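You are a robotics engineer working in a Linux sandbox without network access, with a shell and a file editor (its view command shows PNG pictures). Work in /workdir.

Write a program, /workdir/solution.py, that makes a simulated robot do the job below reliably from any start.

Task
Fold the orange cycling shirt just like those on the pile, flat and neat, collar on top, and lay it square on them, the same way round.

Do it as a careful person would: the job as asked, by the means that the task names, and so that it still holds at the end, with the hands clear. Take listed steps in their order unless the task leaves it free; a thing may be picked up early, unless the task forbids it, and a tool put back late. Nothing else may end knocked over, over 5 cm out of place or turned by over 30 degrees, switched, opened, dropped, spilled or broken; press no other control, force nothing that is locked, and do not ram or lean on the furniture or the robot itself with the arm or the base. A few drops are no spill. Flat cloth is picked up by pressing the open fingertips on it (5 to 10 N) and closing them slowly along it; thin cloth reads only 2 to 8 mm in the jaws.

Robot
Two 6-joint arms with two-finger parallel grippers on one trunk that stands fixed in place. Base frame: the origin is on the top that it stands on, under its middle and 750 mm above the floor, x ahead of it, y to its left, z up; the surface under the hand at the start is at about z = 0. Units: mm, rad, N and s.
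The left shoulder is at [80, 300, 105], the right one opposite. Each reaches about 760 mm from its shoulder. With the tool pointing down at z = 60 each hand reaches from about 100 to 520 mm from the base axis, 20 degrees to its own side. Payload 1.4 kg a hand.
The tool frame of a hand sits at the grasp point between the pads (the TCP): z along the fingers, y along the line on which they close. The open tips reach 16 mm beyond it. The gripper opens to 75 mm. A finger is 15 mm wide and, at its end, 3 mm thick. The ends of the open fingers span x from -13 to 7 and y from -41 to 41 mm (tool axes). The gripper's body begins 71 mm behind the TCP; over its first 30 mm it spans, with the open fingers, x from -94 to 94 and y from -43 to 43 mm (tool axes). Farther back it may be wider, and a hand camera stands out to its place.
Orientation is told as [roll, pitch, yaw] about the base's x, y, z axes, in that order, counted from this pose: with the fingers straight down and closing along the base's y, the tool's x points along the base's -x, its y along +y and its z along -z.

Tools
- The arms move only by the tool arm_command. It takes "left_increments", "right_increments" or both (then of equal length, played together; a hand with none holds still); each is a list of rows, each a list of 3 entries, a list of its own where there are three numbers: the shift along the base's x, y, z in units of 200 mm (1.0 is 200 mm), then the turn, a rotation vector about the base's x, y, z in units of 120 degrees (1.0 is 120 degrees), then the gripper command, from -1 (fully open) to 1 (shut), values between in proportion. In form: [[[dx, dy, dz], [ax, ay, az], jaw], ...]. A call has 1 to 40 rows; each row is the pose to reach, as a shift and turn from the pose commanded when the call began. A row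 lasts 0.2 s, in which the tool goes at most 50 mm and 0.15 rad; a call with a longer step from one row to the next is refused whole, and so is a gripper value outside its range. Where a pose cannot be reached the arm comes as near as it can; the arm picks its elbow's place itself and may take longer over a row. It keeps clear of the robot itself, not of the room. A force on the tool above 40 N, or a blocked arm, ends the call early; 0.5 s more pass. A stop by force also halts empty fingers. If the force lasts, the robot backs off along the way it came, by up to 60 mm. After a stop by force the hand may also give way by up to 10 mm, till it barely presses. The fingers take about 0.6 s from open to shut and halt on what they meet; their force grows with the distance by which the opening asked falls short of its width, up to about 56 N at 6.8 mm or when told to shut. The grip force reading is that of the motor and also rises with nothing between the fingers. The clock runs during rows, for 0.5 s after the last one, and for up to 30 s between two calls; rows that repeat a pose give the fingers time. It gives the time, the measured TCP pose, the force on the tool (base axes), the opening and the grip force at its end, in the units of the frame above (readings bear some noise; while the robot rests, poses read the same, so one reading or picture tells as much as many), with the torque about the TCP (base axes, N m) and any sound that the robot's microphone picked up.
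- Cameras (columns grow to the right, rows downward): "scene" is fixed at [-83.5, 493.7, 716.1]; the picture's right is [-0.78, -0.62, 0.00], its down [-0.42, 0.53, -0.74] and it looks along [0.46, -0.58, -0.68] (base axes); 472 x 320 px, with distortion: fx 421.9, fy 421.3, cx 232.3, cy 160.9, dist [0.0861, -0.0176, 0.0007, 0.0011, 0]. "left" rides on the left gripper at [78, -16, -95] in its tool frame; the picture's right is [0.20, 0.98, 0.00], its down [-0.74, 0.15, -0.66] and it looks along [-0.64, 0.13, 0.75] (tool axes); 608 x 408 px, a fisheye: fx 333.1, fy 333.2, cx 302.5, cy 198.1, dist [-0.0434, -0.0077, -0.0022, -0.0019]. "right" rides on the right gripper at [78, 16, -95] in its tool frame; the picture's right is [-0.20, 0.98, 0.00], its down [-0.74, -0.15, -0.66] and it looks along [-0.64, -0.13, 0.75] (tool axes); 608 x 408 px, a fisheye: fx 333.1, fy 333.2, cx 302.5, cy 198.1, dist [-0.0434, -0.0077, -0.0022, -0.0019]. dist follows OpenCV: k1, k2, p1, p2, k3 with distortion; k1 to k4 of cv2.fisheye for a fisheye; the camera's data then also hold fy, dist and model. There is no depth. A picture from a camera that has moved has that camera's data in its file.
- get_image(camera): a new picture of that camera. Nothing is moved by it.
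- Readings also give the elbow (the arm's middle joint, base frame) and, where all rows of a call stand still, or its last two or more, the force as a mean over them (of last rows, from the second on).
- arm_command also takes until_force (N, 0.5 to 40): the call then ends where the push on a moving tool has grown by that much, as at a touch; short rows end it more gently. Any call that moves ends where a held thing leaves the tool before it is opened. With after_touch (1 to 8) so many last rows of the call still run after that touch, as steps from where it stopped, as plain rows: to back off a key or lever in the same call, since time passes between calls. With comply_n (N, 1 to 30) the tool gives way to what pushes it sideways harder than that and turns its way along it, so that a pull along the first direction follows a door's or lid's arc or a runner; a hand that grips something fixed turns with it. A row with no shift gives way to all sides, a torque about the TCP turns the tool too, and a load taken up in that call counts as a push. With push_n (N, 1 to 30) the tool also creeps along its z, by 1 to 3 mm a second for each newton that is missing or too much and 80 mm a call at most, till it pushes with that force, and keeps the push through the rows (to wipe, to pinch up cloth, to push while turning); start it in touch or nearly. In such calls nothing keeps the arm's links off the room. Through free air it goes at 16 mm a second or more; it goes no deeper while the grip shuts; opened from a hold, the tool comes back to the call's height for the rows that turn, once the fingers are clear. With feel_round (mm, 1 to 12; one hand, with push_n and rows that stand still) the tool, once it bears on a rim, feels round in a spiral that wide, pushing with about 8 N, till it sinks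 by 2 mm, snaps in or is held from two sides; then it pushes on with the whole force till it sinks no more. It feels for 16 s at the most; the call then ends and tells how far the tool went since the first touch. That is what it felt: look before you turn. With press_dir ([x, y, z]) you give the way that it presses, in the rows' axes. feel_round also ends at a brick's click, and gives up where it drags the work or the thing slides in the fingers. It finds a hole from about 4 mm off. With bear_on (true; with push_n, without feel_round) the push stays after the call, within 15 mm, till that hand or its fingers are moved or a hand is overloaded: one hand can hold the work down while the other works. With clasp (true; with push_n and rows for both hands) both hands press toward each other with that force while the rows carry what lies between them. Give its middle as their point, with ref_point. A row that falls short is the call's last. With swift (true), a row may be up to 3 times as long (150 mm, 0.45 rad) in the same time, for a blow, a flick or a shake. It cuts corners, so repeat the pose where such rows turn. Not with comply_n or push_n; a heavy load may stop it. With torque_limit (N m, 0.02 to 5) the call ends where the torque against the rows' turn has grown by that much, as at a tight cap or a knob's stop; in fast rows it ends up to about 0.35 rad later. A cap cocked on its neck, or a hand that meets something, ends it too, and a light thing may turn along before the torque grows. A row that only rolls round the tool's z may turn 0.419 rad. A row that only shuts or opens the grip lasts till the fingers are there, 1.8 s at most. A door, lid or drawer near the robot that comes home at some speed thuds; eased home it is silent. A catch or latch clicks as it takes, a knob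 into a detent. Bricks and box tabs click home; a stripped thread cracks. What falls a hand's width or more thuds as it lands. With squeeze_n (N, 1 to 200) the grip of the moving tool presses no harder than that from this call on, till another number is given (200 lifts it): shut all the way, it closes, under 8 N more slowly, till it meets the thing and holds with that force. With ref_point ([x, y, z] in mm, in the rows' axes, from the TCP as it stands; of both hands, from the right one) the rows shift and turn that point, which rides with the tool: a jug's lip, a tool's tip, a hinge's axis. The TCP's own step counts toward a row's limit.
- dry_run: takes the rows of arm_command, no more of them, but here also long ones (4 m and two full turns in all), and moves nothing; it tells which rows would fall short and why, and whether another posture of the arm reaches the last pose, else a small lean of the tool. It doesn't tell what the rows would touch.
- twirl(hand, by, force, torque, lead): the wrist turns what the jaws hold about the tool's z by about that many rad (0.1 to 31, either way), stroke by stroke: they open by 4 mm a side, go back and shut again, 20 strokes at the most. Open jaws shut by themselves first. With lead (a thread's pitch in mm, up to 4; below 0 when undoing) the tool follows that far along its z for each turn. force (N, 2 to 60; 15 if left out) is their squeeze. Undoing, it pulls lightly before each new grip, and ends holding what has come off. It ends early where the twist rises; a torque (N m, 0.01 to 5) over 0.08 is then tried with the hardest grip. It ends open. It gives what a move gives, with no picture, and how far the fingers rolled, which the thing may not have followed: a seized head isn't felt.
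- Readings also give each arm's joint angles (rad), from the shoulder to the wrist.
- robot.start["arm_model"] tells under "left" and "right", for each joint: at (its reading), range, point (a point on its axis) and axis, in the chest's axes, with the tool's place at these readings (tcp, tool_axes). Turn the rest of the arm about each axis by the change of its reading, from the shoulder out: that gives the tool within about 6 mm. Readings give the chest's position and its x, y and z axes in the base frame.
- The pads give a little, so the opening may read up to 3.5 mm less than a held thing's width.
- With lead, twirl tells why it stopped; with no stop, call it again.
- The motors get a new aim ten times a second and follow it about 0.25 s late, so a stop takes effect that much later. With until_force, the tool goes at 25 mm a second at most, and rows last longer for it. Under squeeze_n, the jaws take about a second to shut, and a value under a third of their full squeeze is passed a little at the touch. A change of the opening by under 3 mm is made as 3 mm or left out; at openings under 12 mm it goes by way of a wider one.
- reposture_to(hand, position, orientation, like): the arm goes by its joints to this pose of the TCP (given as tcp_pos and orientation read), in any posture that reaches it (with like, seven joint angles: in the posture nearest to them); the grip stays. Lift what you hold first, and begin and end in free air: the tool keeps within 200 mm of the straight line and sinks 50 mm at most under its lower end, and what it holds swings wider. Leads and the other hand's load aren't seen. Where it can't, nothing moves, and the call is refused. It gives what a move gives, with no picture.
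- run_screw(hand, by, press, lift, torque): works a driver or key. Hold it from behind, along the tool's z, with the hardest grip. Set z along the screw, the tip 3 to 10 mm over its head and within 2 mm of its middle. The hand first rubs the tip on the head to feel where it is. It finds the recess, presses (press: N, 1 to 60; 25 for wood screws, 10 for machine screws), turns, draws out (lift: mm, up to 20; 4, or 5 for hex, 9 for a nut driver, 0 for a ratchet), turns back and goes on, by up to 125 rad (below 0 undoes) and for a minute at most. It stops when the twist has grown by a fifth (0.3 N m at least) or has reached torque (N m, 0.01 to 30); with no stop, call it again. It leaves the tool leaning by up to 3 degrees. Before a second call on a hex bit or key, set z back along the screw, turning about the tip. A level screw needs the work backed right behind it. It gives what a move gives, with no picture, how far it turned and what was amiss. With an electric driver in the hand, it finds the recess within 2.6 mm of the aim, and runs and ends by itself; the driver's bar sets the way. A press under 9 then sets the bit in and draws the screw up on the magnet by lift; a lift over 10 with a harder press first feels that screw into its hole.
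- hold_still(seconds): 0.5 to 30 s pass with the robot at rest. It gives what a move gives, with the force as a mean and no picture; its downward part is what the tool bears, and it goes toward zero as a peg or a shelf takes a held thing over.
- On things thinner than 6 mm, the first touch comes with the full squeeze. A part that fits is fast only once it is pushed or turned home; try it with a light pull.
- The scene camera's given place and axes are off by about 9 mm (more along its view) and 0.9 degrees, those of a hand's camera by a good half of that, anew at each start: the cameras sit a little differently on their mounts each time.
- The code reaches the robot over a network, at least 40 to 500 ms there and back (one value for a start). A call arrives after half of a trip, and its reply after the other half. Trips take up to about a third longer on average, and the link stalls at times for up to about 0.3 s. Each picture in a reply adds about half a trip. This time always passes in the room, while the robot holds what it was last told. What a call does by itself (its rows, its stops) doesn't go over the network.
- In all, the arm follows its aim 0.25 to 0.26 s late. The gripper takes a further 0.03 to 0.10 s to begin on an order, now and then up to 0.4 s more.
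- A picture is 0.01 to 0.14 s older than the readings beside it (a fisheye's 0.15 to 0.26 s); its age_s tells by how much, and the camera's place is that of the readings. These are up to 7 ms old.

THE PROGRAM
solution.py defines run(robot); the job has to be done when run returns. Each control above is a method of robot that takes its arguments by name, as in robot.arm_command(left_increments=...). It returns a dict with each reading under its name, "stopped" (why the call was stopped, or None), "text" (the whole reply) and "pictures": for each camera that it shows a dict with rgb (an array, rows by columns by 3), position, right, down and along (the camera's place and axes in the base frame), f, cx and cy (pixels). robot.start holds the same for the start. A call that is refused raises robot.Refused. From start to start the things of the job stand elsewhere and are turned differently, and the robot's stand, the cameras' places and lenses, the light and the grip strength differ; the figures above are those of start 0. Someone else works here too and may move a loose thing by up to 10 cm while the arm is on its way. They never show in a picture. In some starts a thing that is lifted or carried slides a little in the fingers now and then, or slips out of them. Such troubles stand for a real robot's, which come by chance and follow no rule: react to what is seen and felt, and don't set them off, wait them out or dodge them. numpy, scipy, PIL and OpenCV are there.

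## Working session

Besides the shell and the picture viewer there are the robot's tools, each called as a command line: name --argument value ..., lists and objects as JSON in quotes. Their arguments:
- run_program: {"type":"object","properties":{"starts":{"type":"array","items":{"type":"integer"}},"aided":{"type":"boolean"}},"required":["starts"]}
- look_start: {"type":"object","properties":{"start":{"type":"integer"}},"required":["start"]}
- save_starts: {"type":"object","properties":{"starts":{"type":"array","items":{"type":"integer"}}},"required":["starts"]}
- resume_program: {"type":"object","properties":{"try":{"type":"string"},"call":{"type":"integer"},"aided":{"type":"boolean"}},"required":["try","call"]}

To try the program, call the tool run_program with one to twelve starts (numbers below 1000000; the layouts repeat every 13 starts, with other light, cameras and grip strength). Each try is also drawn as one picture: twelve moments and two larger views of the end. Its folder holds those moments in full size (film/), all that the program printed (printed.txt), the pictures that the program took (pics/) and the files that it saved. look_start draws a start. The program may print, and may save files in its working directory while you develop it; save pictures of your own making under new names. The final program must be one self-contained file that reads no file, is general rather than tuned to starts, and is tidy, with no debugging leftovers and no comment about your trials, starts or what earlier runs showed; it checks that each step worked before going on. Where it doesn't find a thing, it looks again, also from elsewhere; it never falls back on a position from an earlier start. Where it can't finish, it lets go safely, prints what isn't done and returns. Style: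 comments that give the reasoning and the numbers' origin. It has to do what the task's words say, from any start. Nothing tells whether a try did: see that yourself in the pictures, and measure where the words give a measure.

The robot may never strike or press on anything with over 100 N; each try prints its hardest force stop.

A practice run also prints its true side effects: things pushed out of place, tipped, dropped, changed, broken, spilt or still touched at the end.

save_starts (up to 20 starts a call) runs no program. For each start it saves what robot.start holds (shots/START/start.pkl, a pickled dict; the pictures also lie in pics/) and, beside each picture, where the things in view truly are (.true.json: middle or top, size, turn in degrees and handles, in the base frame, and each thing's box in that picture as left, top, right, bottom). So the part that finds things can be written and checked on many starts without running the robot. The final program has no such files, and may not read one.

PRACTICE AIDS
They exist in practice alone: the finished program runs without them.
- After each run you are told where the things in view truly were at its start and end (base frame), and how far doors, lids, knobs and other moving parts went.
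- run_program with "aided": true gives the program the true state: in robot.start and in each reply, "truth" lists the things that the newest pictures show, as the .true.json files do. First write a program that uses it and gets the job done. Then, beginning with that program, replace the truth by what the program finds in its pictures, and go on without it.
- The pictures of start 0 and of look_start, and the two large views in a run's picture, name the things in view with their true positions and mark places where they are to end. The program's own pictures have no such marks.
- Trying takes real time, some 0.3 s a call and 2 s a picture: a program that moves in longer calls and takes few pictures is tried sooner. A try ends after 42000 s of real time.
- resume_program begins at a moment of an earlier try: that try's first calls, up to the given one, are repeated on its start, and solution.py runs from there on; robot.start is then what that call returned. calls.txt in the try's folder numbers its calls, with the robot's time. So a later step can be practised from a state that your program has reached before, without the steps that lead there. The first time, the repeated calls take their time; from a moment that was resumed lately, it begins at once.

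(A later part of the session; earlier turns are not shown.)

```bash
mkdir -p /workdir/dev && cd /workdir && cat > dev/summ.py <<'E'
import json,pickle,sys,numpy as np
for i in map(int,sys.argv[1:]):
    t=json.load(open(f'shots/{i}/pics/000_scene.true.json'))['things']
    d=pickle.load(open(f'shots/{i}/start.pkl','rb'))
    s=t[0]; c=np.array(s['own_corners'])[:,:2]; n=np.array(s['neck'][:2]); h=(c[0]+c[1])/2
    a=np.degrees(np.arctan2(*(h-n)[::-1]))
    p=d['pictures']['scene']
    print(i,'neck',n,'hem',h,'ang %.1f len %.0f w %.0f'%(a,np.linalg.norm(h-n),np.linalg.norm(c[0]-c[1])),'| blue',t[1]['centre'][:2],t[1]['yaw'],'yel',t[2]['centre'][:2],t[2]['yaw'],'| cam',p['position'],p['f'],len(t))
E
python3 dev/summ.py 0 1 2 3 4 5 6 7 8 9 10 11 12
python3 -c "
import pickle,numpy as np,cv2
ims=[]
for i in range(12):
    d=pickle.load(open(f'shots/{i+1}/start.pkl','rb'))
    im=d['pictures']['scene']['rgb'][:,:,::-1].copy()
    cv2.putText(im,str(i+1),(5,20),0,0.7,(0,255,255),2)
    ims.append(im)
cv2.imwrite('dev/m.png',np.vstack([np.hstack(ims[k*3:k*3+3]) for k in range(4)]))
"
```

```text
0 neck [78.  8.] hem [510.5 -33. ] ang -5.4 len 434 w 333 | blue [341.0, 448.0] 63.0 yel [337.0, 455.0] 60.0 | cam [-83.5 493.7 716.1] 421.9 3
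1 neck [94. 34.] hem [528.5  33.5] ang -0.1 len 435 w 333 | blue [287.0, 499.0] 101.0 yel [273.0, 498.0] 99.0 | cam [616.1 225.3 820.4] 421.9 3
2 neck [71.  1.] hem [505.5  -7.5] ang -1.1 len 435 w 333 | blue [323.0, 481.0] 121.0 yel [310.0, 486.0] 118.0 | cam [  4.  534.3 719.1] 421.9 3
3 neck [94.  2.] hem [528.   20.5] ang 2.4 len 434 w 333 | blue [295.0, 458.0] 63.0 yel [292.0, 465.0] 60.0 | cam [-283.5  469.3  571.7] 421.9 3
4 neck [ 301. -393.] hem [576.5 -57. ] ang 50.7 len 435 w 333 | blue [285.0, 125.0] 130.0 yel [269.0, 127.0] 128.0 | cam [790.2 486.9 568.9] 421.9 3
5 neck [ 268. -405.] hem [572.  -94.5] ang 45.6 len 435 w 333 | blue [271.0, 107.0] 139.0 yel [258.0, 101.0] 136.0 | cam [ 754.4 -516.9  580.4] 421.9 3
6 neck [ 293. -365.] hem [ 668. -146.] ang 30.3 len 434 w 333 | blue [270.0, 106.0] 137.0 yel [257.0, 103.0] 135.0 | cam [973.3 282.5 568.2] 421.9 3
7 neck [75. -7.] hem [509.5 -11.5] ang -0.6 len 435 w 333 | blue [282.0, 479.0] 66.0 yel [277.0, 485.0] 64.0 | cam [-189.8  607.   481.6] 421.9 3
8 neck [ 82. -34.] hem [514.5   7. ] ang 5.4 len 434 w 333 | blue [338.0, 400.0] 86.0 yel [328.0, 412.0] 83.0 | cam [119.4 447.  820.8] 421.9 3
9 neck [86. 65.] hem [519.  36.] ang -3.8 len 434 w 333 | blue [333.0, 397.0] 85.0 yel [323.0, 410.0] 83.0 | cam [1221.9  415.1  518.8] 421.9 3
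10 neck [ 290. -404.] hem [ 629.5 -133.5] ang 38.5 len 434 w 333 | blue [266.0, 142.0] 139.0 yel [253.0, 136.0] 136.0 | cam [248.6 712.  354.7] 421.9 3
11 neck [ 273. -378.] hem [ 612.  -105.5] ang 38.8 len 435 w 332 | blue [240.0, 99.0] 129.0 yel [224.0, 103.0] 126.0 | cam [ -70.6 -186.8  721. ] 421.9 3
12 neck [ 291. -401.] hem [568. -67.] ang 50.3 len 434 w 332 | blue [284.0, 119.0] 134.0 yel [270.0, 119.0] 132.0 | cam [1006.4  118.2  577.5] 421.9 3
```

View /workdir/dev/m.png

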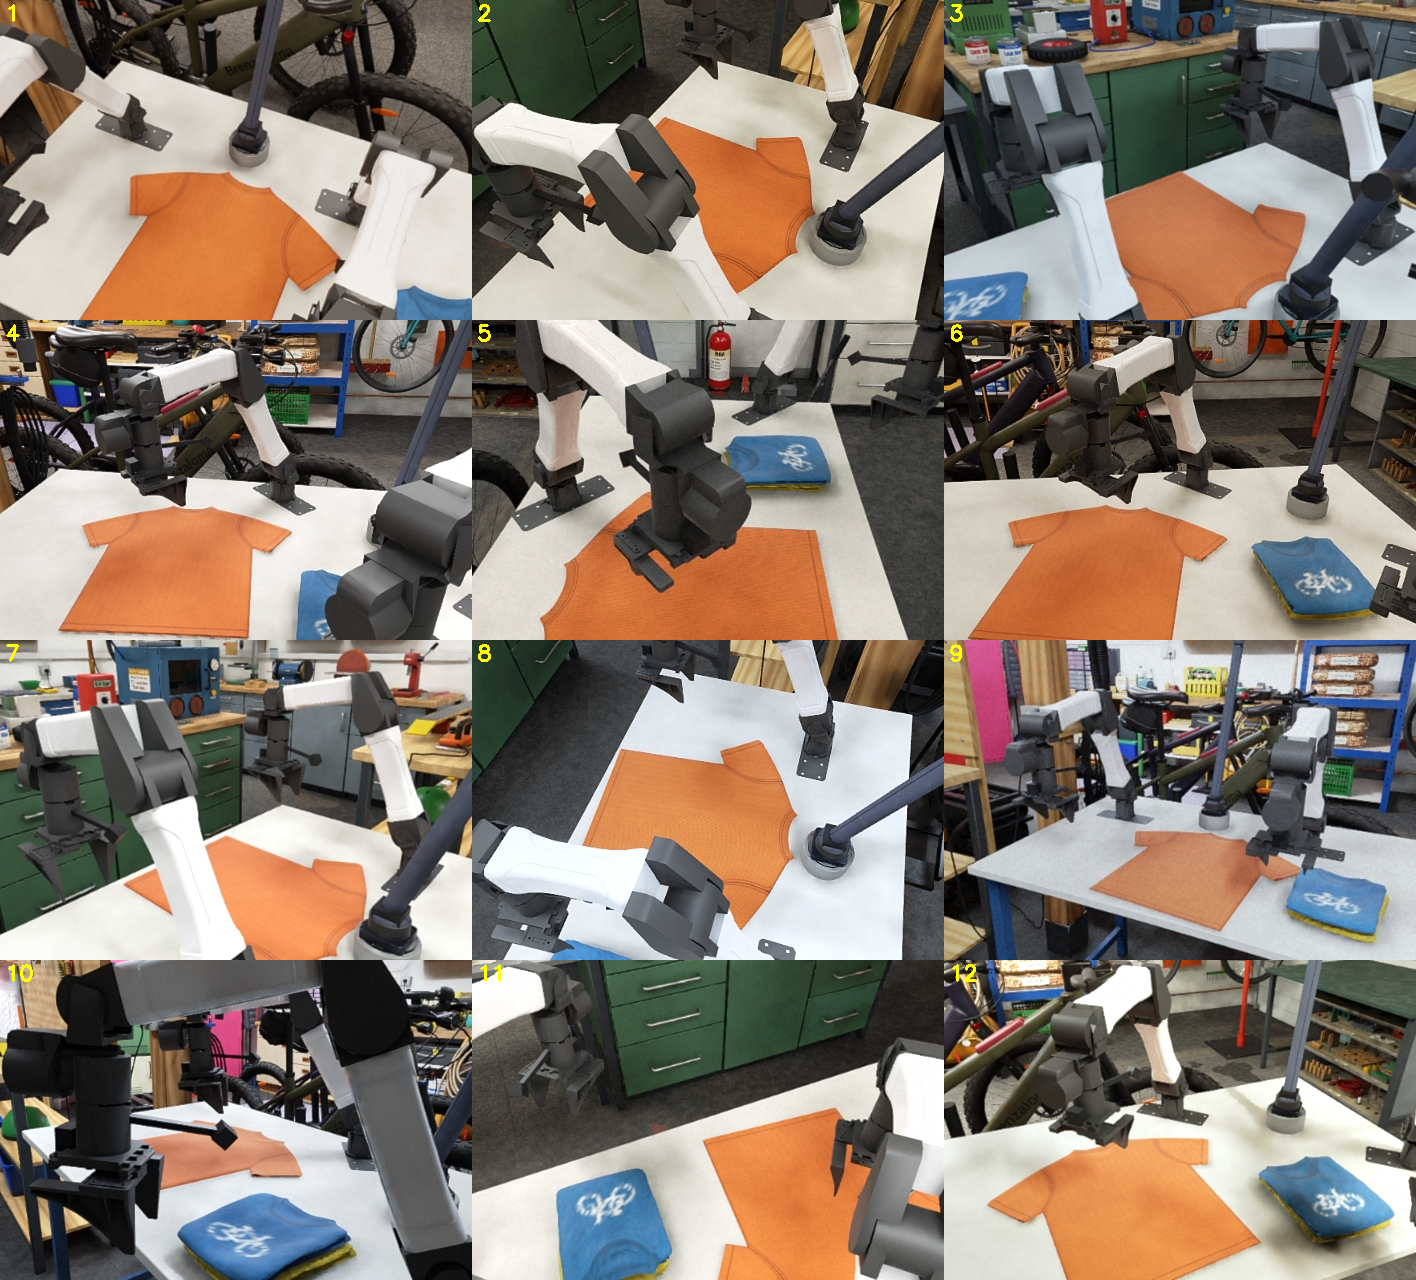

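```bash
cd /workdir && cat > dev/lib.py <<'E'
import numpy as np, cv2, time, pickle
from scipy.spatial.transform import Rotation as Rot
from scipy.optimize import least_squares

R0 = np.diag([-1.0, 1.0, -1.0])
UP = np.array([0, 0, 1.0])
def unit(v):
    v = np.asarray(v, float); return v / np.linalg.norm(v)
def rotv(v): return Rot.from_rotvec(v).as_matrix()
def logr(R): return Rot.from_matrix(R).as_rotvec()
def rpy(o): return Rot.from_euler('xyz', o).as_matrix() @ R0
def rz(a): return rotv([0, 0, a])
def v3(p, z=0.0): return np.array([p[0], p[1], z], float)

class Kin:
    IDX = [0, 1, 3, 4, 5, 6]
    def __init__(s, start, hand):
        m = start['arm_model'][hand]
        c = np.array(start['chest position'], float)
        s.q0 = np.array(m['at'])[s.IDX]
        s.lim = np.array(m['range'])[s.IDX]
        s.pt = np.array(m['point'])[s.IDX] + c
        s.ax = np.array([unit(a) for a in np.array(m['axis'])[s.IDX]])
        s.p0 = np.array(m['tcp']) + c
        s.T0 = Rot.from_matrix(np.array(m['tool_axes']).T).as_matrix()
        s.base = s.pt[0][:2]
        s.K = [np.array([[0, -a[2], a[1]], [a[2], 0, -a[0]], [-a[1], a[0], 0]]) for a in s.ax]
        s.K2 = [k @ k for k in s.K]
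    def fk(s, q, full=False):
        R, t = np.eye(3), np.zeros(3)
        P, A = [], []
        for i in range(6):
            P.append(R @ s.pt[i] + t); A.append(R @ s.ax[i])
            d = q[i] - s.q0[i]
            Ri = np.eye(3) + np.sin(d) * s.K[i] + (1 - np.cos(d)) * s.K2[i]
            t = t + R @ (s.pt[i] - Ri @ s.pt[i]); R = R @ Ri
        p = R @ s.p0 + t
        return (p, R @ s.T0, np.array(P), np.array(A)) if full else (p, R @ s.T0)
    def ik(s, p, R, q=None, margin=0.03):
        if q is None:
            q = s.q0.copy()
            q[0] += np.arctan2(p[1] - s.base[1], p[0] - s.base[0]) * s.ax[0][2]
            _, Rq = s.fk(q)
            E = Rq.T @ R
            q[5] += np.clip(np.arctan2(E[1, 0] - E[0, 1], E[0, 0] + E[1, 1]) * np.sign(s.ax[5] @ s.T0[:, 2]), -2, 2)
        q = np.array(q, float)
        lo, hi = s.lim[:, 0] + margin, s.lim[:, 1] - margin
        for it in range(40):
            pp, RR, P, A = s.fk(q, True)
            e = np.r_[p - pp, 200 * logr(R @ RR.T)]
            if np.abs(e).max() < 0.05: break
            J = np.vstack([np.cross(A, pp - P).T, 200 * A.T])
            d = np.linalg.solve(J.T @ J + 100 * np.eye(6), J.T @ e)
            d *= min(1, 0.5 / (np.abs(d).max() + 1e-9))
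            qn = np.clip(q + d, lo, hi)
            if np.abs(qn - q).max() < 1e-5: break
            q = qn
        return q, np.abs(e).max()
E
cat > dev/reach.py <<'E'
exec(open('dev/lib.py').read())
d=pickle.load(open('shots/0/start.pkl','rb'))
k=Kin(d,'right')
for z in [10,60,120,180,250,300,400]:
    row=[]
    for tilt in [-20,-10,0,15,30,45,60,75,90]:
        R=rotv([0,-np.radians(tilt),0])@R0
        ok=[r for r in range(40,800,10) if k.ik(np.array([60+r,-300,z]),R)[1]<0.5]
        row.append(f'{tilt}:{ok[0]}-{ok[-1]}' if ok else f'{tilt}:-')
    print(z,' '.join(row))
E
python3 dev/reach.py
python3 -c "
import cv2,numpy as np
a=cv2.imread('shots/10/pics/000_scene.png');b=cv2.imread('shots/9/pics/000_scene.png');c=cv2.imread('shots/12/pics/000_scene.png');d=cv2.imread('shots/6/pics/000_scene.png')
cv2.imwrite('dev/m.png',cv2.resize(np.vstack([np.hstack([a,b]),np.hstack([c,d])]),None,fx=1.6,fy=1.6,interpolation=cv2.INTER_CUBIC))"
```

```text
10 -20:40-350 -10:40-410 0:40-460 15:40-530 30:70-600 45:140-660 60:280-710 75:340-750 90:520-770
60 -20:40-300 -10:40-370 0:40-440 15:40-510 30:40-580 45:110-650 60:180-710 75:320-750 90:450-770
120 -20:- -10:90-280 0:70-380 15:60-480 30:50-550 45:50-620 60:150-690 75:210-740 90:340-770
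180 -20:- -10:- 0:- 15:110-420 30:80-510 45:50-590 60:80-660 75:170-720 90:230-760
250 -20:- -10:- 0:- 15:- 30:140-450 45:80-540 60:40-620 75:80-690 90:190-740
300 -20:- -10:- 0:- 15:- 30:270-320 45:120-490 60:60-580 75:40-660 90:120-710
400 -20:- -10:- 0:- 15:- 30:- 45:- 60:140-450 75:50-560 90:40-650
```

View /workdir/dev/m.png

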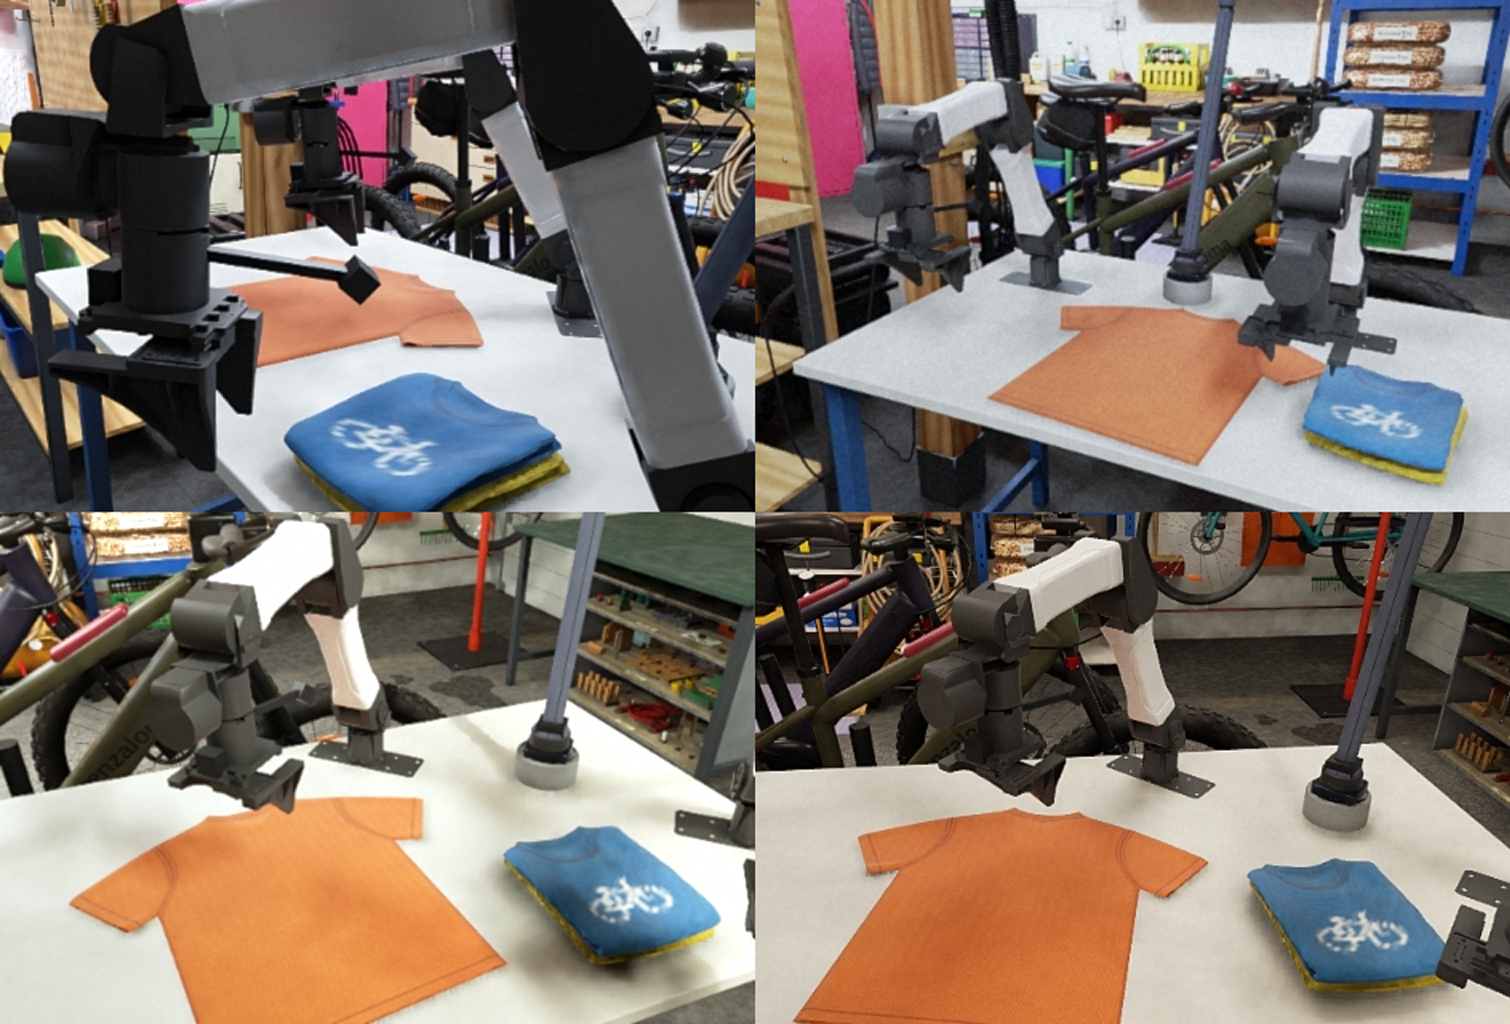

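```bash
cd /workdir && cat >> dev/lib.py <<'E'

def tool(close, lean=(0, 0), cam=None):
    """close: heading of the closing line (rad); lean: horizontal vector, rad, the way the fingers point."""
    lean = np.asarray(lean, float)
    return rotv([lean[1], -lean[0], 0]) @ rz(close - np.pi / 2) @ R0

class Bot:
    def __init__(s, robot):
        s.robot = robot
        s.r = robot.start
        s.kin = {h: Kin(robot.start if 'arm_model' in robot.start else MODEL, h) for h in ('left', 'right')}
        s.cmd = {h: [s.pos(h), s.ori(h), 1 - 2 * s.gap(h) / 75 if s.gap(h) > 12 else 1.0] for h in ('left', 'right')}
        s.n = 0
    def pos(s, h): return np.array(s.r[h + '_tcp_pos'], float)
    def ori(s, h): return rpy(s.r[h + '_orientation'])
    def gap(s, h): return s.r[h + '_finger_gap']
    def force(s, h): return np.array(s.r[h + '_wrist_force'], float)
    def q(s, h): return np.array(s.r[h + '_joint angles'])[Kin.IDX]
    def send(s, rows, tag='', **kw):
        n = max(len(v) for v in rows.values())
        for i in range(0, n, 40):
            args = {}
            for h, rr in rows.items():
                rr = (rr + [rr[-1]] * n)[:n][i:i + 40]
                p0, Q0, _ = s.cmd[h]
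                args[h + '_increments'] = [[list(map(float, (p - p0) / 200)), list(map(float, logr(R @ Q0.T) / (2 * np.pi / 3))), float(np.clip(j, -1, 1))] for p, R, j in rr]
                s.cmd[h] = [np.array(rr[-1][0], float), rr[-1][1], rr[-1][2]]
            s.r = s.robot.arm_command(**args, **kw)
            s.n += 1
            for h in rows:
                if s.r['stopped']:
                    s.cmd[h][0] = s.pos(h); s.cmd[h][1] = s.ori(h)
                print(f"{s.n} t={s.r['time']:.1f} {tag} {h[0]} cmd {np.round(s.cmd[h][0])} err {np.round(s.pos(h)-s.cmd[h][0],1)} rot {np.round(np.degrees(logr(s.ori(h)@s.cmd[h][1].T)),1)} F {s.force(h)} gap {s.gap(h)} g {s.r[h+'_grip_force']} {s.r['stopped'] or ''}")
            if s.r['stopped']: break
        return s.r
    def line(s, h, pts, step=40, turn=0.13):
        p0, Q0, j0 = s.cmd[h]
        out = []
        for w in pts:
            p1 = p0 if w[0] is None else np.array(w[0], float)
            Q1 = Q0 if len(w) < 2 or w[1] is None else w[1]
            j1 = j0 if len(w) < 3 or w[2] is None else w[2]
            rv = logr(Q1 @ Q0.T)
            n = int(max(1, np.ceil(np.linalg.norm(p1 - p0) / step), np.ceil(np.linalg.norm(rv) / turn), w[3] if len(w) > 3 else 1))
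            for k in range(1, n + 1):
                out.append((p0 + (p1 - p0) * k / n, rotv(rv * k / n) @ Q0, j0 + (j1 - j0) * k / n))
            p0, Q0, j0 = p1, Q1, j1
        return out
    def go(s, h, pts, step=40, tag='', **kw):
        return s.send({h: s.line(h, pts, step)}, tag, **kw)
    def pic(s, cam):
        r = s.robot.get_image(camera=cam)
        return r['pictures'][cam]
def jaw(mm): return 1 - 2 * mm / 75
E
cat > dev/e1.py <<'E'
def run(robot):
    b = Bot(robot)
    t0=time.time()
    h='right'
    R=tool(np.pi/2)
    r=b.go(h,[([370,-130,60],R,jaw(60))])
    print(r['text']); print(r.keys()); print(time.time()-t0)
    r=b.go(h,[([370,-130,30],R)])
    r=b.go(h,[([370,-130,0],R)],step=5,until_force=5)
    print(r['text']); print(time.time()-t0)
    r=robot.get_image(camera='right'); print(r['text'], r.keys()); print(time.time()-t0)
    r=b.go(h,[(None,None,None,3),(None,None,1,12),(None,None,1,2)],push_n=6)
    print(r['text']); print(time.time()-t0)
    b.pic('right'); b.pic('scene')
    p=b.cmd[h][0]
    b.go(h,[(p+[0,15,45],),(p+[0,72,70],)],step=20)
    b.pic('right'); b.pic('scene')
    b.go(h,[(p+[0,125,45],),(p+[0,144,15],)],step=20)
    b.pic('scene')
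    b.go(h,[(None,None,jaw(40),4),(p+[0,144,100],)],step=20)
    b.go(h,[([300,-300,120],)])
    b.pic('scene'); print(time.time()-t0)
E
cat dev/lib.py dev/e1.py > solution.py
```

```text
(no output)
```

run_program --starts '[1]' --aided true

```text
start 1: the program ran to its end; ended at 23 s after 15 calls; force stops 0; side effects: none; picture: runs/003_start1/film.png
truly, at the start (base frame, mm): orange cycling shirt middle [297.0, 34.0, 2.0], its own corners (two of the hem, then the upper outer ends) [[529.0, 200.0, 2.0], [528.0, -133.0, 2.0], [182.0, -218.0, 3.0], [183.0, 287.0, 3.0]], the middle of its top edge [94.0, 34.0, 2.0], 100% lying open; folded blue shirt middle [287.0, 499.0, 31.0], turned 101.0 degrees; folded yellow shirt middle [273.0, 498.0, 10.0], turned 99.0 degrees
truly, at the end (base frame, mm): orange cycling shirt middle [307.0, 31.0, 5.0], its own corners (two of the hem, then the upper outer ends) [[537.0, 171.0, 2.0], [452.0, -132.0, 2.0], [261.0, -176.0, 2.0], [198.0, 270.0, 2.0]], the middle of its top edge [102.0, 21.0, 2.0], 88% lying open; folded blue shirt middle [287.0, 499.0, 31.0], turned 101.0 degrees; folded yellow shirt middle [273.0, 498.0, 10.0], turned 99.0 degrees
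as the tool got
time: 4.8
left_tcp_pos: [396.2, 296.1, 110.0]
left_orientation: [-0.004, 0.019, 0.002]
left_wrist_force: [-0.1, -0.7, -0.9]
left_wrist_torque: [-0.04, -0.05, 0.01]
left_finger_gap: 75.0
left_grip_force: 0.1
left_joint angles: [0.009, 0.44, 0.0, 1.349, 1.372, 1.567, 0.01]
left_elbow: [192.0, 299.1, 343.9]
right_tcp_pos: [370.2, -129.3, 21.0]
right_orientation: [0.009, 0.002, 0.004]
right_wrist_force: [0.7, -0.1, 0.8]
right_wrist_torque: [0.06, 0.05, 0.04]
right_finger_gap: 59.9
right_grip_force: 0.2
right_joint angles: [0.447, 0.52, 0.0, 1.585, 1.035, 1.564, 0.442]
right_elbow: [195.9, -235.1, 334.1]
right joints allow a turn about the tool's z of: [1.571, -2.618]
chest position: [-0.0, 0.1, 105.2]
chest axes: [[1.0, 0.0, 0.0], [0.0, 1.0, 0.0], [0.0, 0.0, 1.0]]
stopped in row 6 (right hand): the force on the tool changed by as much as was asked; the commanded pose now lies on the row's line, as far along as the tool got
27.496866703033447
taken dict_keys(['stopped', 'text', 'taken', 'truth', 'pictures'])
33.92995882034302
4 t=10.5  r cmd [ 370. -129.   21.] err [ 0.2  6.2 -3.5] rot [ 1.7 -0.3 -0.3] F [1.1 1.2 7.2] gap 2.0 g 56.4 
time: 10.5
left_tcp_pos: [396.2, 296.1, 110.0]
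left_orientation: [-0.004, 0.019, 0.002]
left_wrist_force: [0.7, -0.2, -0.8]
left_mean force: [-0.06, -0.08, -0.07]
left_wrist_torque: [-0.01, 0.03, 0.01]
left_finger_gap: 75.0
left_grip_force: 0.1
left_joint angles: [0.009, 0.44, 0.0, 1.349, 1.372, 1.567, 0.01]
left_elbow: [192.0, 299.1, 343.9]
right_tcp_pos: [370.4, -123.1, 17.5]
right_orientation: [0.038, -0.004, -0.002]
right_wrist_force: [1.1, 1.2, 7.2]
right_mean force: [1.32, 0.8, 6.34]
right_wrist_torque: [0.01, 0.09, 0.05]
right_finger_gap: 2.0
right_grip_force: 56.4
right_joint angles: [0.449, 0.518, 0.0, 1.6, 1.004, 1.538, 0.45]
right_elbow: [196.0, -234.1, 334.0]
right joints allow a turn about the tool's z of: [1.571, -2.618]
chest position: [-0.0, 0.1, 105.2]
chest axes: [[1.0, 0.0, 0.0001], [0.0, 1.0, 0.0], [-0.0001, 0.0, 1.0]]
118.58138680458069
5 t=13.7  r cmd [370. -57.  91.] err [ -0.8  -1.5 -16.3] rot [ 0.2 -0.2 -0.3] F [-0.6 -2.3 -0.3] gap 1.7 g 57.2 
6 t=16.6  r cmd [370.  15.  36.] err [ 0.4 -2.3 -8.9] rot [ 0.  -0.2 -0.3] F [-0.6 -1.3  1.5] gap 1.7 g 57.2 
7 t=19.7  r cmd [370.  15. 121.] err [ 14.1  10.9 -36.6] rot [ 3.3 -4.1 -0.3] F [-3.2 -3.6 -3.6] gap 39.5 g 0.0 
8 t=22.3  r cmd [ 300. -300.  120.] err [  0.6  -0.3 -36.8] rot [-0.7  0.2 -0.2] F [3.6 0.1 0.7] gap 39.5 g 0.0 
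290.8187732696533
```

```bash
cd /workdir; ls runs/003_start1 runs/003_start1/*/; cat runs/003_start1/calls.txt | cut -c1-200; head -30 runs/003_start1/printed.txt | cut -c1-300 | grep -v left_
```

```text
runs/003_start1:
calls.txt
film
film.png
pics
printed.txt
solution.py

runs/003_start1/film/:
00_0s.png
01_5s.png
02_5s.png
03_11s.png
04_11s.png
05_14s.png
06_14s.png
07_17s.png
08_22s.png
09_23s.png
10_23s.png
11_23s.png

runs/003_start1/pics/:
000_left.json
000_left.png
000_right.json
000_right.png
000_scene.json
000_scene.png
004_right.json
004_right.png
008_right.json
008_right.png
009_scene.json
009_scene.png
011_right.json
011_right.png
012_scene.json
012_scene.png
014_scene.json
014_scene.png
018_scene.json
018_scene.png
1 1.7 s arm_command
2 2.8 s arm_command
3 4.8 s arm_command
4 5.1 s get_image
5 10.5 s arm_command
6 10.8 s get_image
7 11.3 s get_image
8 13.7 s arm_command
9 14.0 s get_image
10 14.5 s get_image
11 16.6 s arm_command
12 16.9 s get_image
13 19.7 s arm_command
14 22.3 s arm_command
15 22.6 s get_image
1 t=1.7  r cmd [ 370. -130.   60.] err [0.2 0.2 5.2] rot [ 0.6 -0.3  0.3] F [1.8 0.4 0.2] gap 59.9 g 0.0 
time: 1.7
right_tcp_pos: [370.2, -129.8, 65.2]
right_orientation: [0.011, -0.005, 0.005]
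right_wrist_force: [1.8, 0.4, 0.2]
right_wrist_torque: [0.0, 0.02, 0.02]
right_finger_gap: 59.9
right_grip_force: 0.0
right_joint angles: [0.445, 0.476, 0.0, 1.47, 1.187, 1.564, 0.44]
right_elbow: [187.0, -238.8, 340.0]
right joints allow a turn about the tool's z of: [1.571, -2.618]
chest position: [-0.0, 0.1, 105.2]
chest axes: [[1.0, 0.0, 0.0], [0.0, 1.0, 0.0], [0.0, 0.0, 1.0]]
4.178975582122803
2 t=2.8  r cmd [ 370. -130.   30.] err [1.3 0.7 4.7] rot [ 0.6 -0.2  0.3] F [-0.1 -0.3  1.5] gap 59.9 g 0.0 
3 t=4.8  r cmd [ 370. -129.   21.] err [0. 0. 0.] rot [0. 0. 0.] F [ 0.7 -0.1  0.8] gap 59.9 g 0.2 stopped in row 6 (right hand): the force on the tool changed by as much as was asked; the commanded pose now lies on the row's line, as far along as the tool got
time: 4.8
```

View /workdir/runs/003_start1/film.png

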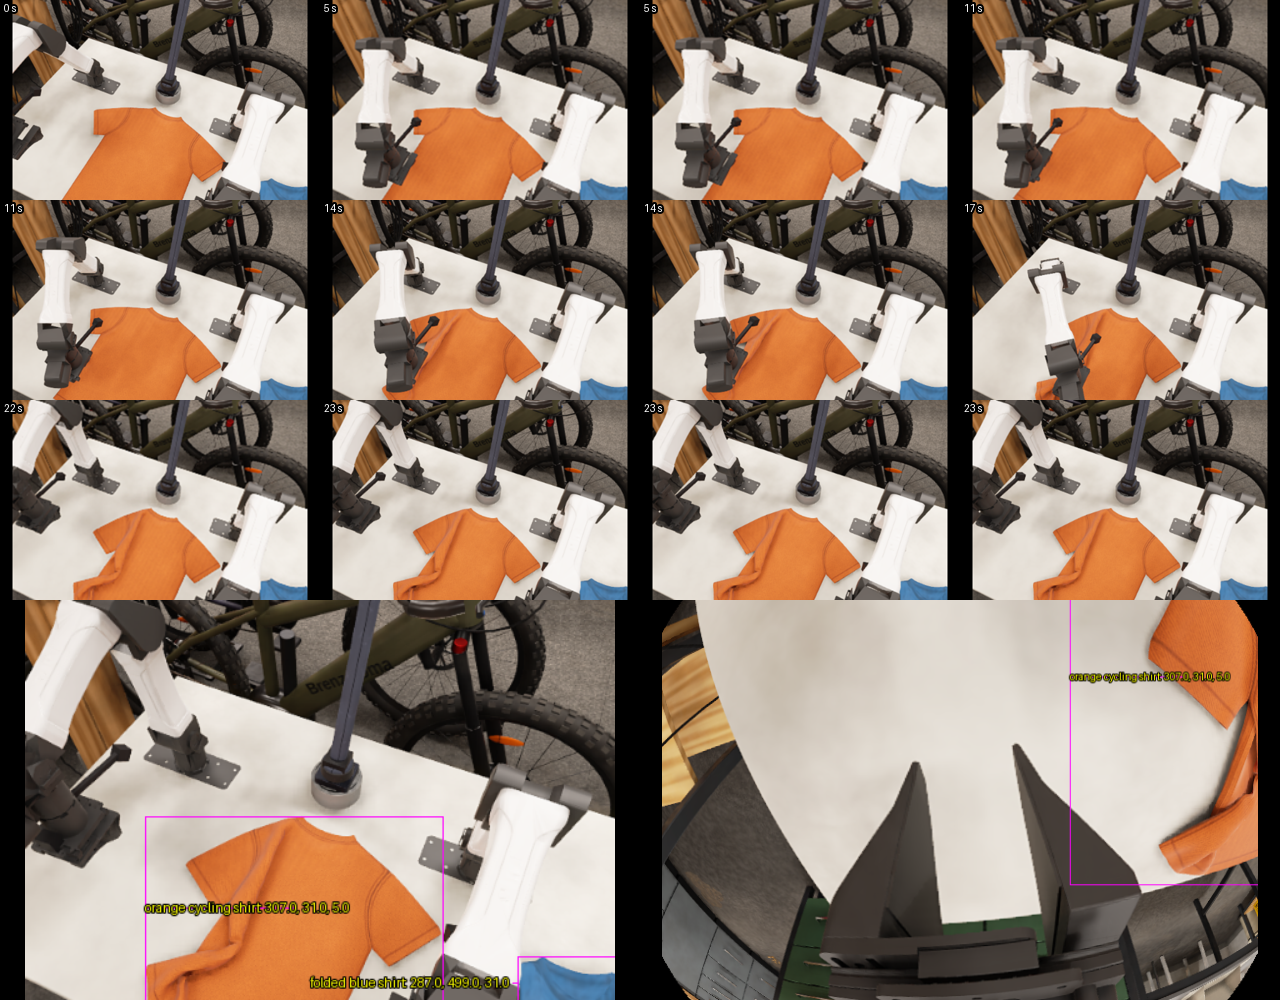

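```bash
cd /workdir && which gcc g++ cc clang tcc rustc go as ld; python3 -V; pip list 2>/dev/null | head -40; lscpu | grep -E "Model name|Flags" | cut -c1-200; python3 -c "
import cv2,numpy as np
p='runs/003_start1/pics/'
a=[cv2.imread(p+n+'.png') for n in ['004_right','008_right','011_right']]
s=cv2.resize(cv2.imread(p+'018_scene.png'),(608,408))
cv2.imwrite('dev/m.png',np.vstack([np.hstack(a[:2]),np.hstack([a[2],s])]))"
```

```text
Python 3.13.15which: no gcc in (/usr/local/sbin:/usr/local/bin:/usr/sbin:/usr/bin:/sbin:/bin)
which: no g++ in (/usr/local/sbin:/usr/local/bin:/usr/sbin:/usr/bin:/sbin:/bin)
which: no cc in (/usr/local/sbin:/usr/local/bin:/usr/sbin:/usr/bin:/sbin:/bin)
which: no clang in (/usr/local/sbin:/usr/local/bin:/usr/sbin:/usr/bin:/sbin:/bin)
which: no tcc in (/usr/local/sbin:/usr/local/bin:/usr/sbin:/usr/bin:/sbin:/bin)
which: no rustc in (/usr/local/sbin:/usr/local/bin:/usr/sbin:/usr/bin:/sbin:/bin)
which: no go in (/usr/local/sbin:/usr/local/bin:/usr/sbin:/usr/bin:/sbin:/bin)
which: no as in (/usr/local/sbin:/usr/local/bin:/usr/sbin:/usr/bin:/sbin:/bin)
which: no ld in (/usr/local/sbin:/usr/local/bin:/usr/sbin:/usr/bin:/sbin:/bin)
bash: lscpu: command not found
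```

View /workdir/dev/m.png

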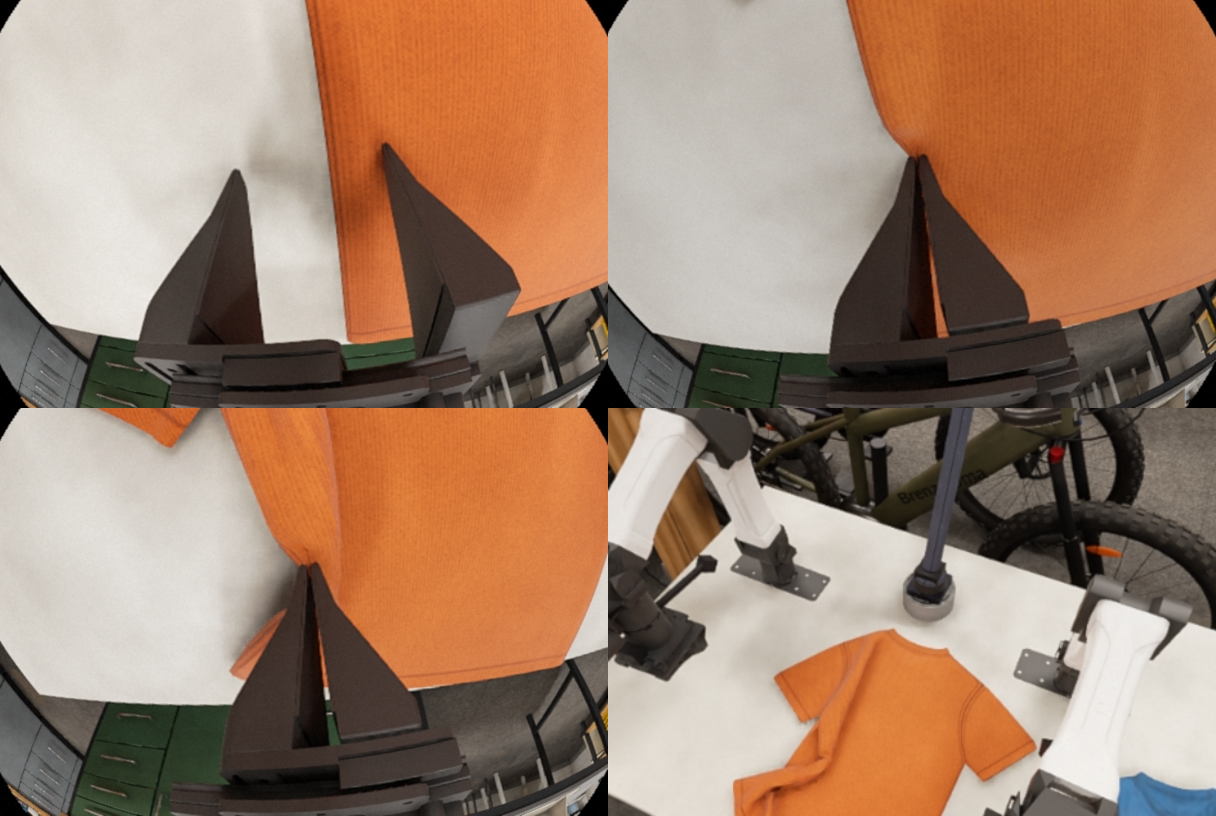

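```bash
cd /workdir && cat >> dev/lib.py <<'E'

def cam_axes(pic): return np.array([pic['right'], pic['down'], pic['along']], float)
def project(pic, P, A=None, c=None):
    A = cam_axes(pic) if A is None else A
    c = np.asarray(pic['position'], float) if c is None else c
    X = (np.asarray(P, float) - c) @ A.T
    x, y, z = X[..., 0], X[..., 1], X[..., 2]
    k = pic['dist']
    if pic['model'] == 'fisheye':
        r = np.hypot(x, y) + 1e-9
        t = np.minimum(np.arctan2(r, z), 1.45); t2 = t * t
        d = t * (1 + t2 * (k[0] + t2 * (k[1] + t2 * (k[2] + t2 * k[3])))) / r
        u, v = x * d, y * d
    else:
        z = np.maximum(z, 1e-3)
        a, b = np.clip(x / z, -1.3, 1.3), np.clip(y / z, -1.3, 1.3)
        r2 = a * a + b * b
        d = 1 + r2 * (k[0] + r2 * (k[1] + r2 * k[4]))
        u = a * d + 2 * k[2] * a * b + k[3] * (r2 + 2 * a * a)
        v = b * d + k[2] * (r2 + 2 * b * b) + 2 * k[3] * a * b
    return np.stack([pic['cx'] + pic['f'] * u, pic['cy'] + pic['fy'] * v], -1)
E
cat > dev/viz.py <<'E'
exec(open('/workdir/dev/lib.py').read())
import json,glob,os,sys
def loadpic(p):
    d=json.load(open(p[:-4]+'.json')); d['rgb']=cv2.imread(p)[:,:,::-1].copy(); return d
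def top(pic,o,ang,ur=(-80,520),vr=(-320,320),z=3,res=1.0,grid=True):
    """rows: along the axis (down the picture), columns: left direction (to the right)"""
    a=np.array([np.cos(ang),np.sin(ang),0]); l=np.array([-a[1],a[0],0])
    U,V=np.meshgrid(np.arange(ur[0],ur[1],res),np.arange(vr[0],vr[1],res),indexing='ij')
    P=v3(o,z)+U[...,None]*a+V[...,None]*l
    uv=project(pic,P).astype(np.float32)
    im=cv2.remap(pic['rgb'][:,:,::-1],uv[...,0],uv[...,1],cv2.INTER_CUBIC)
    if grid:
        for u in range(-100,900,50):
            for v in range(-600,601,50):
                cv2.circle(im,(int((v-vr[0])/res),int((u-ur[0])/res)),2 if (u%100==0 and v%100==0) else 1,(255,0,0) if u and v else (0,160,0),-1)
    return im
def truth(i):
    t=json.load(open(f'/workdir/shots/{i}/pics/000_scene.true.json'))['things']
    s=t[0]; c=np.array(s['own_corners'])[:,:2]; n=np.array(s['neck'][:2]); h=(c[0]+c[1])/2
    return n,np.arctan2(*(h-n)[::-1]),t
def tile(ims,n):
    H=max(i.shape[0] for i in ims); W=max(i.shape[1] for i in ims)
    ims=[cv2.copyMakeBorder(i,0,H-i.shape[0]+2,0,W-i.shape[1]+2,cv2.BORDER_CONSTANT) for i in ims]
    while len(ims)%n: ims.append(np.zeros_like(ims[0]))
    return np.vstack([np.hstack(ims[k:k+n]) for k in range(0,len(ims),n)])
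def lab(im,t):
    im=np.ascontiguousarray(im); cv2.putText(im,str(t),(4,16),0,0.55,(0,0,0),3); cv2.putText(im,str(t),(4,16),0,0.55,(0,255,255),1); return im
E
cat > dev/t.py <<'E'
exec(open('/workdir/dev/viz.py').read())
ims=[]
for i,c in [(1,'scene'),(12,'scene'),(6,'right'),(4,'right')]:
    n,a,t=truth(i)
    ims.append(lab(top(loadpic(f'shots/{i}/pics/000_{c}.png'),n,a),f'{i} {c}'))
cv2.imwrite('dev/m.png',tile(ims,2))
E
python3 dev/t.py
```

```text
(no output)
```

View /workdir/dev/m.png

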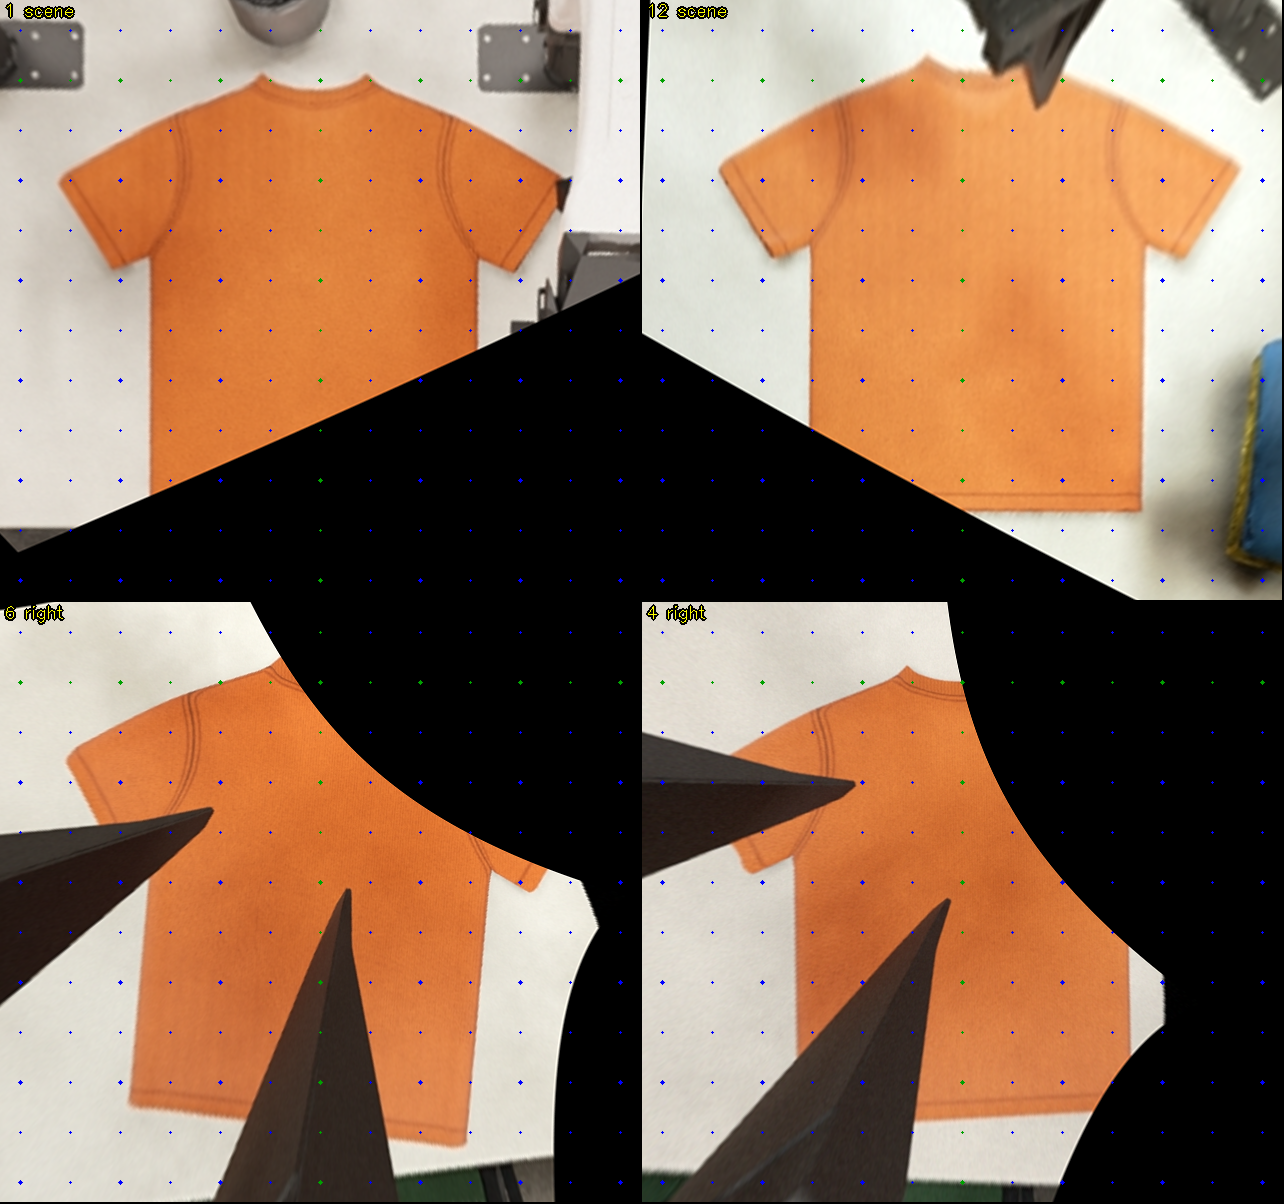

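```bash
cd /workdir && cat > dev/t.py <<'E'
exec(open('/workdir/dev/viz.py').read())
d=pickle.load(open('shots/0/start.pkl','rb'))
k=Kin(d,'right'); pic=d['pictures']['right']
Rt=rpy(d['right_orientation']); pt=np.array(d['right_tcp_pos'])
Ac=cam_axes(pic)@Rt; cc=Rt.T@(pic['position']-pt)
print(Ac,cc)
mask=np.zeros((408,608),np.uint8); cv2.circle(mask,(302,198),320,1,-1)
mask[:8]=0;mask[-8:]=0;mask[:,:8]=0;mask[:,-8:]=0
cv2.fillPoly(mask,[np.array([(310,140),(215,300),(160,340),(160,408),(480,408),(480,320),(420,280)])],0)
rng=np.random.default_rng(0)
def score(q,P):
    p,R,J,A=k.fk(q,True)
    c=p+R@cc; Acam=Ac@R.T
    if p[2]<120 or c[2]<120: return -1e3
    uv=np.round(project(pic,P,Acam,c)).astype(int)
    ok=(uv[:,0]>=0)&(uv[:,0]<608)&(uv[:,1]>=0)&(uv[:,1]<408)
    ok[ok]=mask[uv[ok,1],uv[ok,0]]>0
    D=np.linalg.norm(P-c,axis=1)
    return ok.mean()*3+ (c[2]/D).min()-D.max()/2000
for name,(cx,cy,hw) in dict(A=(300,0,230),B=(430,-250,230),near=(350,-100,130),pile=(270,110,140)).items():
    g=np.linspace(-hw,hw,9); P=np.array([[cx+a,cy+b,0] for a in g for b in g if a*a+b*b<=1.3*hw*hw])
    res=[]
    for rep in range(4):
        Q=rng.uniform(k.lim[:,0]+.1,k.lim[:,1]-.1,(1500,6)); Q[:,0]=rng.uniform(-1,1.5,1500); Q[:,3]=rng.uniform(.8,1.45,1500)
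        S=[score(q,P) for q in Q]; q=Q[np.argmax(S)]; s=max(S)
        for it in range(2000):
            qn=np.clip(q+rng.normal(0,.15*(1-it/2100),6),k.lim[:,0]+.08,k.lim[:,1]-.08); sn=score(qn,P)
            if sn>s: q,s=qn,sn
        p,R=k.fk(q); print(name,round(s,2),np.round(q,2),'tcp',np.round(p),'cam',np.round(p+R@cc),'z',np.round(R[:,2],2))
E
python3 dev/t.py
```

```text
[[-2.01756502e-01  9.79430305e-01 -9.01242828e-04]
 [-7.38637361e-01 -1.52707620e-01 -6.56594069e-01]
 [-6.43217307e-01 -1.31783442e-01  7.54322318e-01]] [ 77.77367938  16.06276172 -94.62479845]
A 3.54 [0.38 0.07 0.87 1.45 1.19 1.82] tcp [350. -75. 415.] cam [289. -66. 522.] z [ 0.45  0.58 -0.68]
A 3.54 [0.41 0.05 0.87 1.46 1.22 1.84] tcp [342. -73. 418.] cam [280. -62. 524.] z [ 0.46  0.57 -0.68]
A 3.44 [ 1.47 -0.3   1.14  1.41  2.11 -1.97] tcp [203. -65. 456.] cam [ 213. -151.  544.] z [ 0.57  0.62 -0.54]
A 3.55 [ 0.52 -0.01  0.92  1.42  1.35  1.92] tcp [325. -59. 418.] cam [261. -44. 522.] z [ 0.5   0.54 -0.68]
B 3.55 [-0.33 -0.01  0.88  1.46  1.26  1.96] tcp [ 408. -326.  435.] cam [ 372. -277.  542.] z [ 0.76  0.06 -0.65]
B 3.53 [-0.38 -0.06  0.99  1.43  1.21  1.87] tcp [ 398. -329.  419.] cam [ 361. -280.  526.] z [ 0.74  0.08 -0.67]
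B 3.43 [-0.23 -0.12  1.11  1.45  0.97  1.23] tcp [ 351. -236.  399.] cam [ 269. -206.  486.] z [ 0.65  0.43 -0.63]
B 3.54 [-0.14 -0.03  0.89  1.46  1.42  1.96] tcp [ 407. -284.  428.] cam [ 369. -227.  531.] z [ 0.74  0.04 -0.67]
near 3.73 [ 1.   -0.06  1.61  1.01  1.99 -1.95] tcp [351. -38. 266.] cam [ 350. -100.  373.] z [ 0.61  0.2  -0.76]
near 3.73 [ 0.25 -0.23  1.93  0.72  1.34  1.91] tcp [ 399. -134.  227.] cam [ 350. -100.  335.] z [ 0.56  0.38 -0.74]
near 3.72 [0.2  0.13 1.13 1.46 1.21 1.57] tcp [ 390. -131.  304.] cam [ 350. -100.  416.] z [ 0.31  0.43 -0.85]
near 3.73 [0.21 0.34 1.15 1.37 0.92 1.09] tcp [403. -93. 249.] cam [ 350. -101.  361.] z [ 0.08  0.63 -0.77]
pile 3.72 [0.78 0.73 0.56 1.4  1.04 1.36] tcp [322. 134. 248.] cam [270. 110. 357.] z [-0.09  0.63 -0.77]
pile 3.72 [ 1.41  0.49  0.93  1.13  2.04 -1.85] tcp [252. 176. 272.] cam [270. 110. 375.] z [ 0.53  0.42 -0.74]
pile 3.72 [0.79 0.55 0.67 1.4  1.19 1.65] tcp [322. 112. 287.] cam [269. 110. 399.] z [ 0.06  0.59 -0.81]
pile 3.72 [0.82 0.24 1.32 0.87 1.36 1.85] tcp [335. 107. 262.] cam [270. 110. 367.] z [ 0.29  0.61 -0.74]
```

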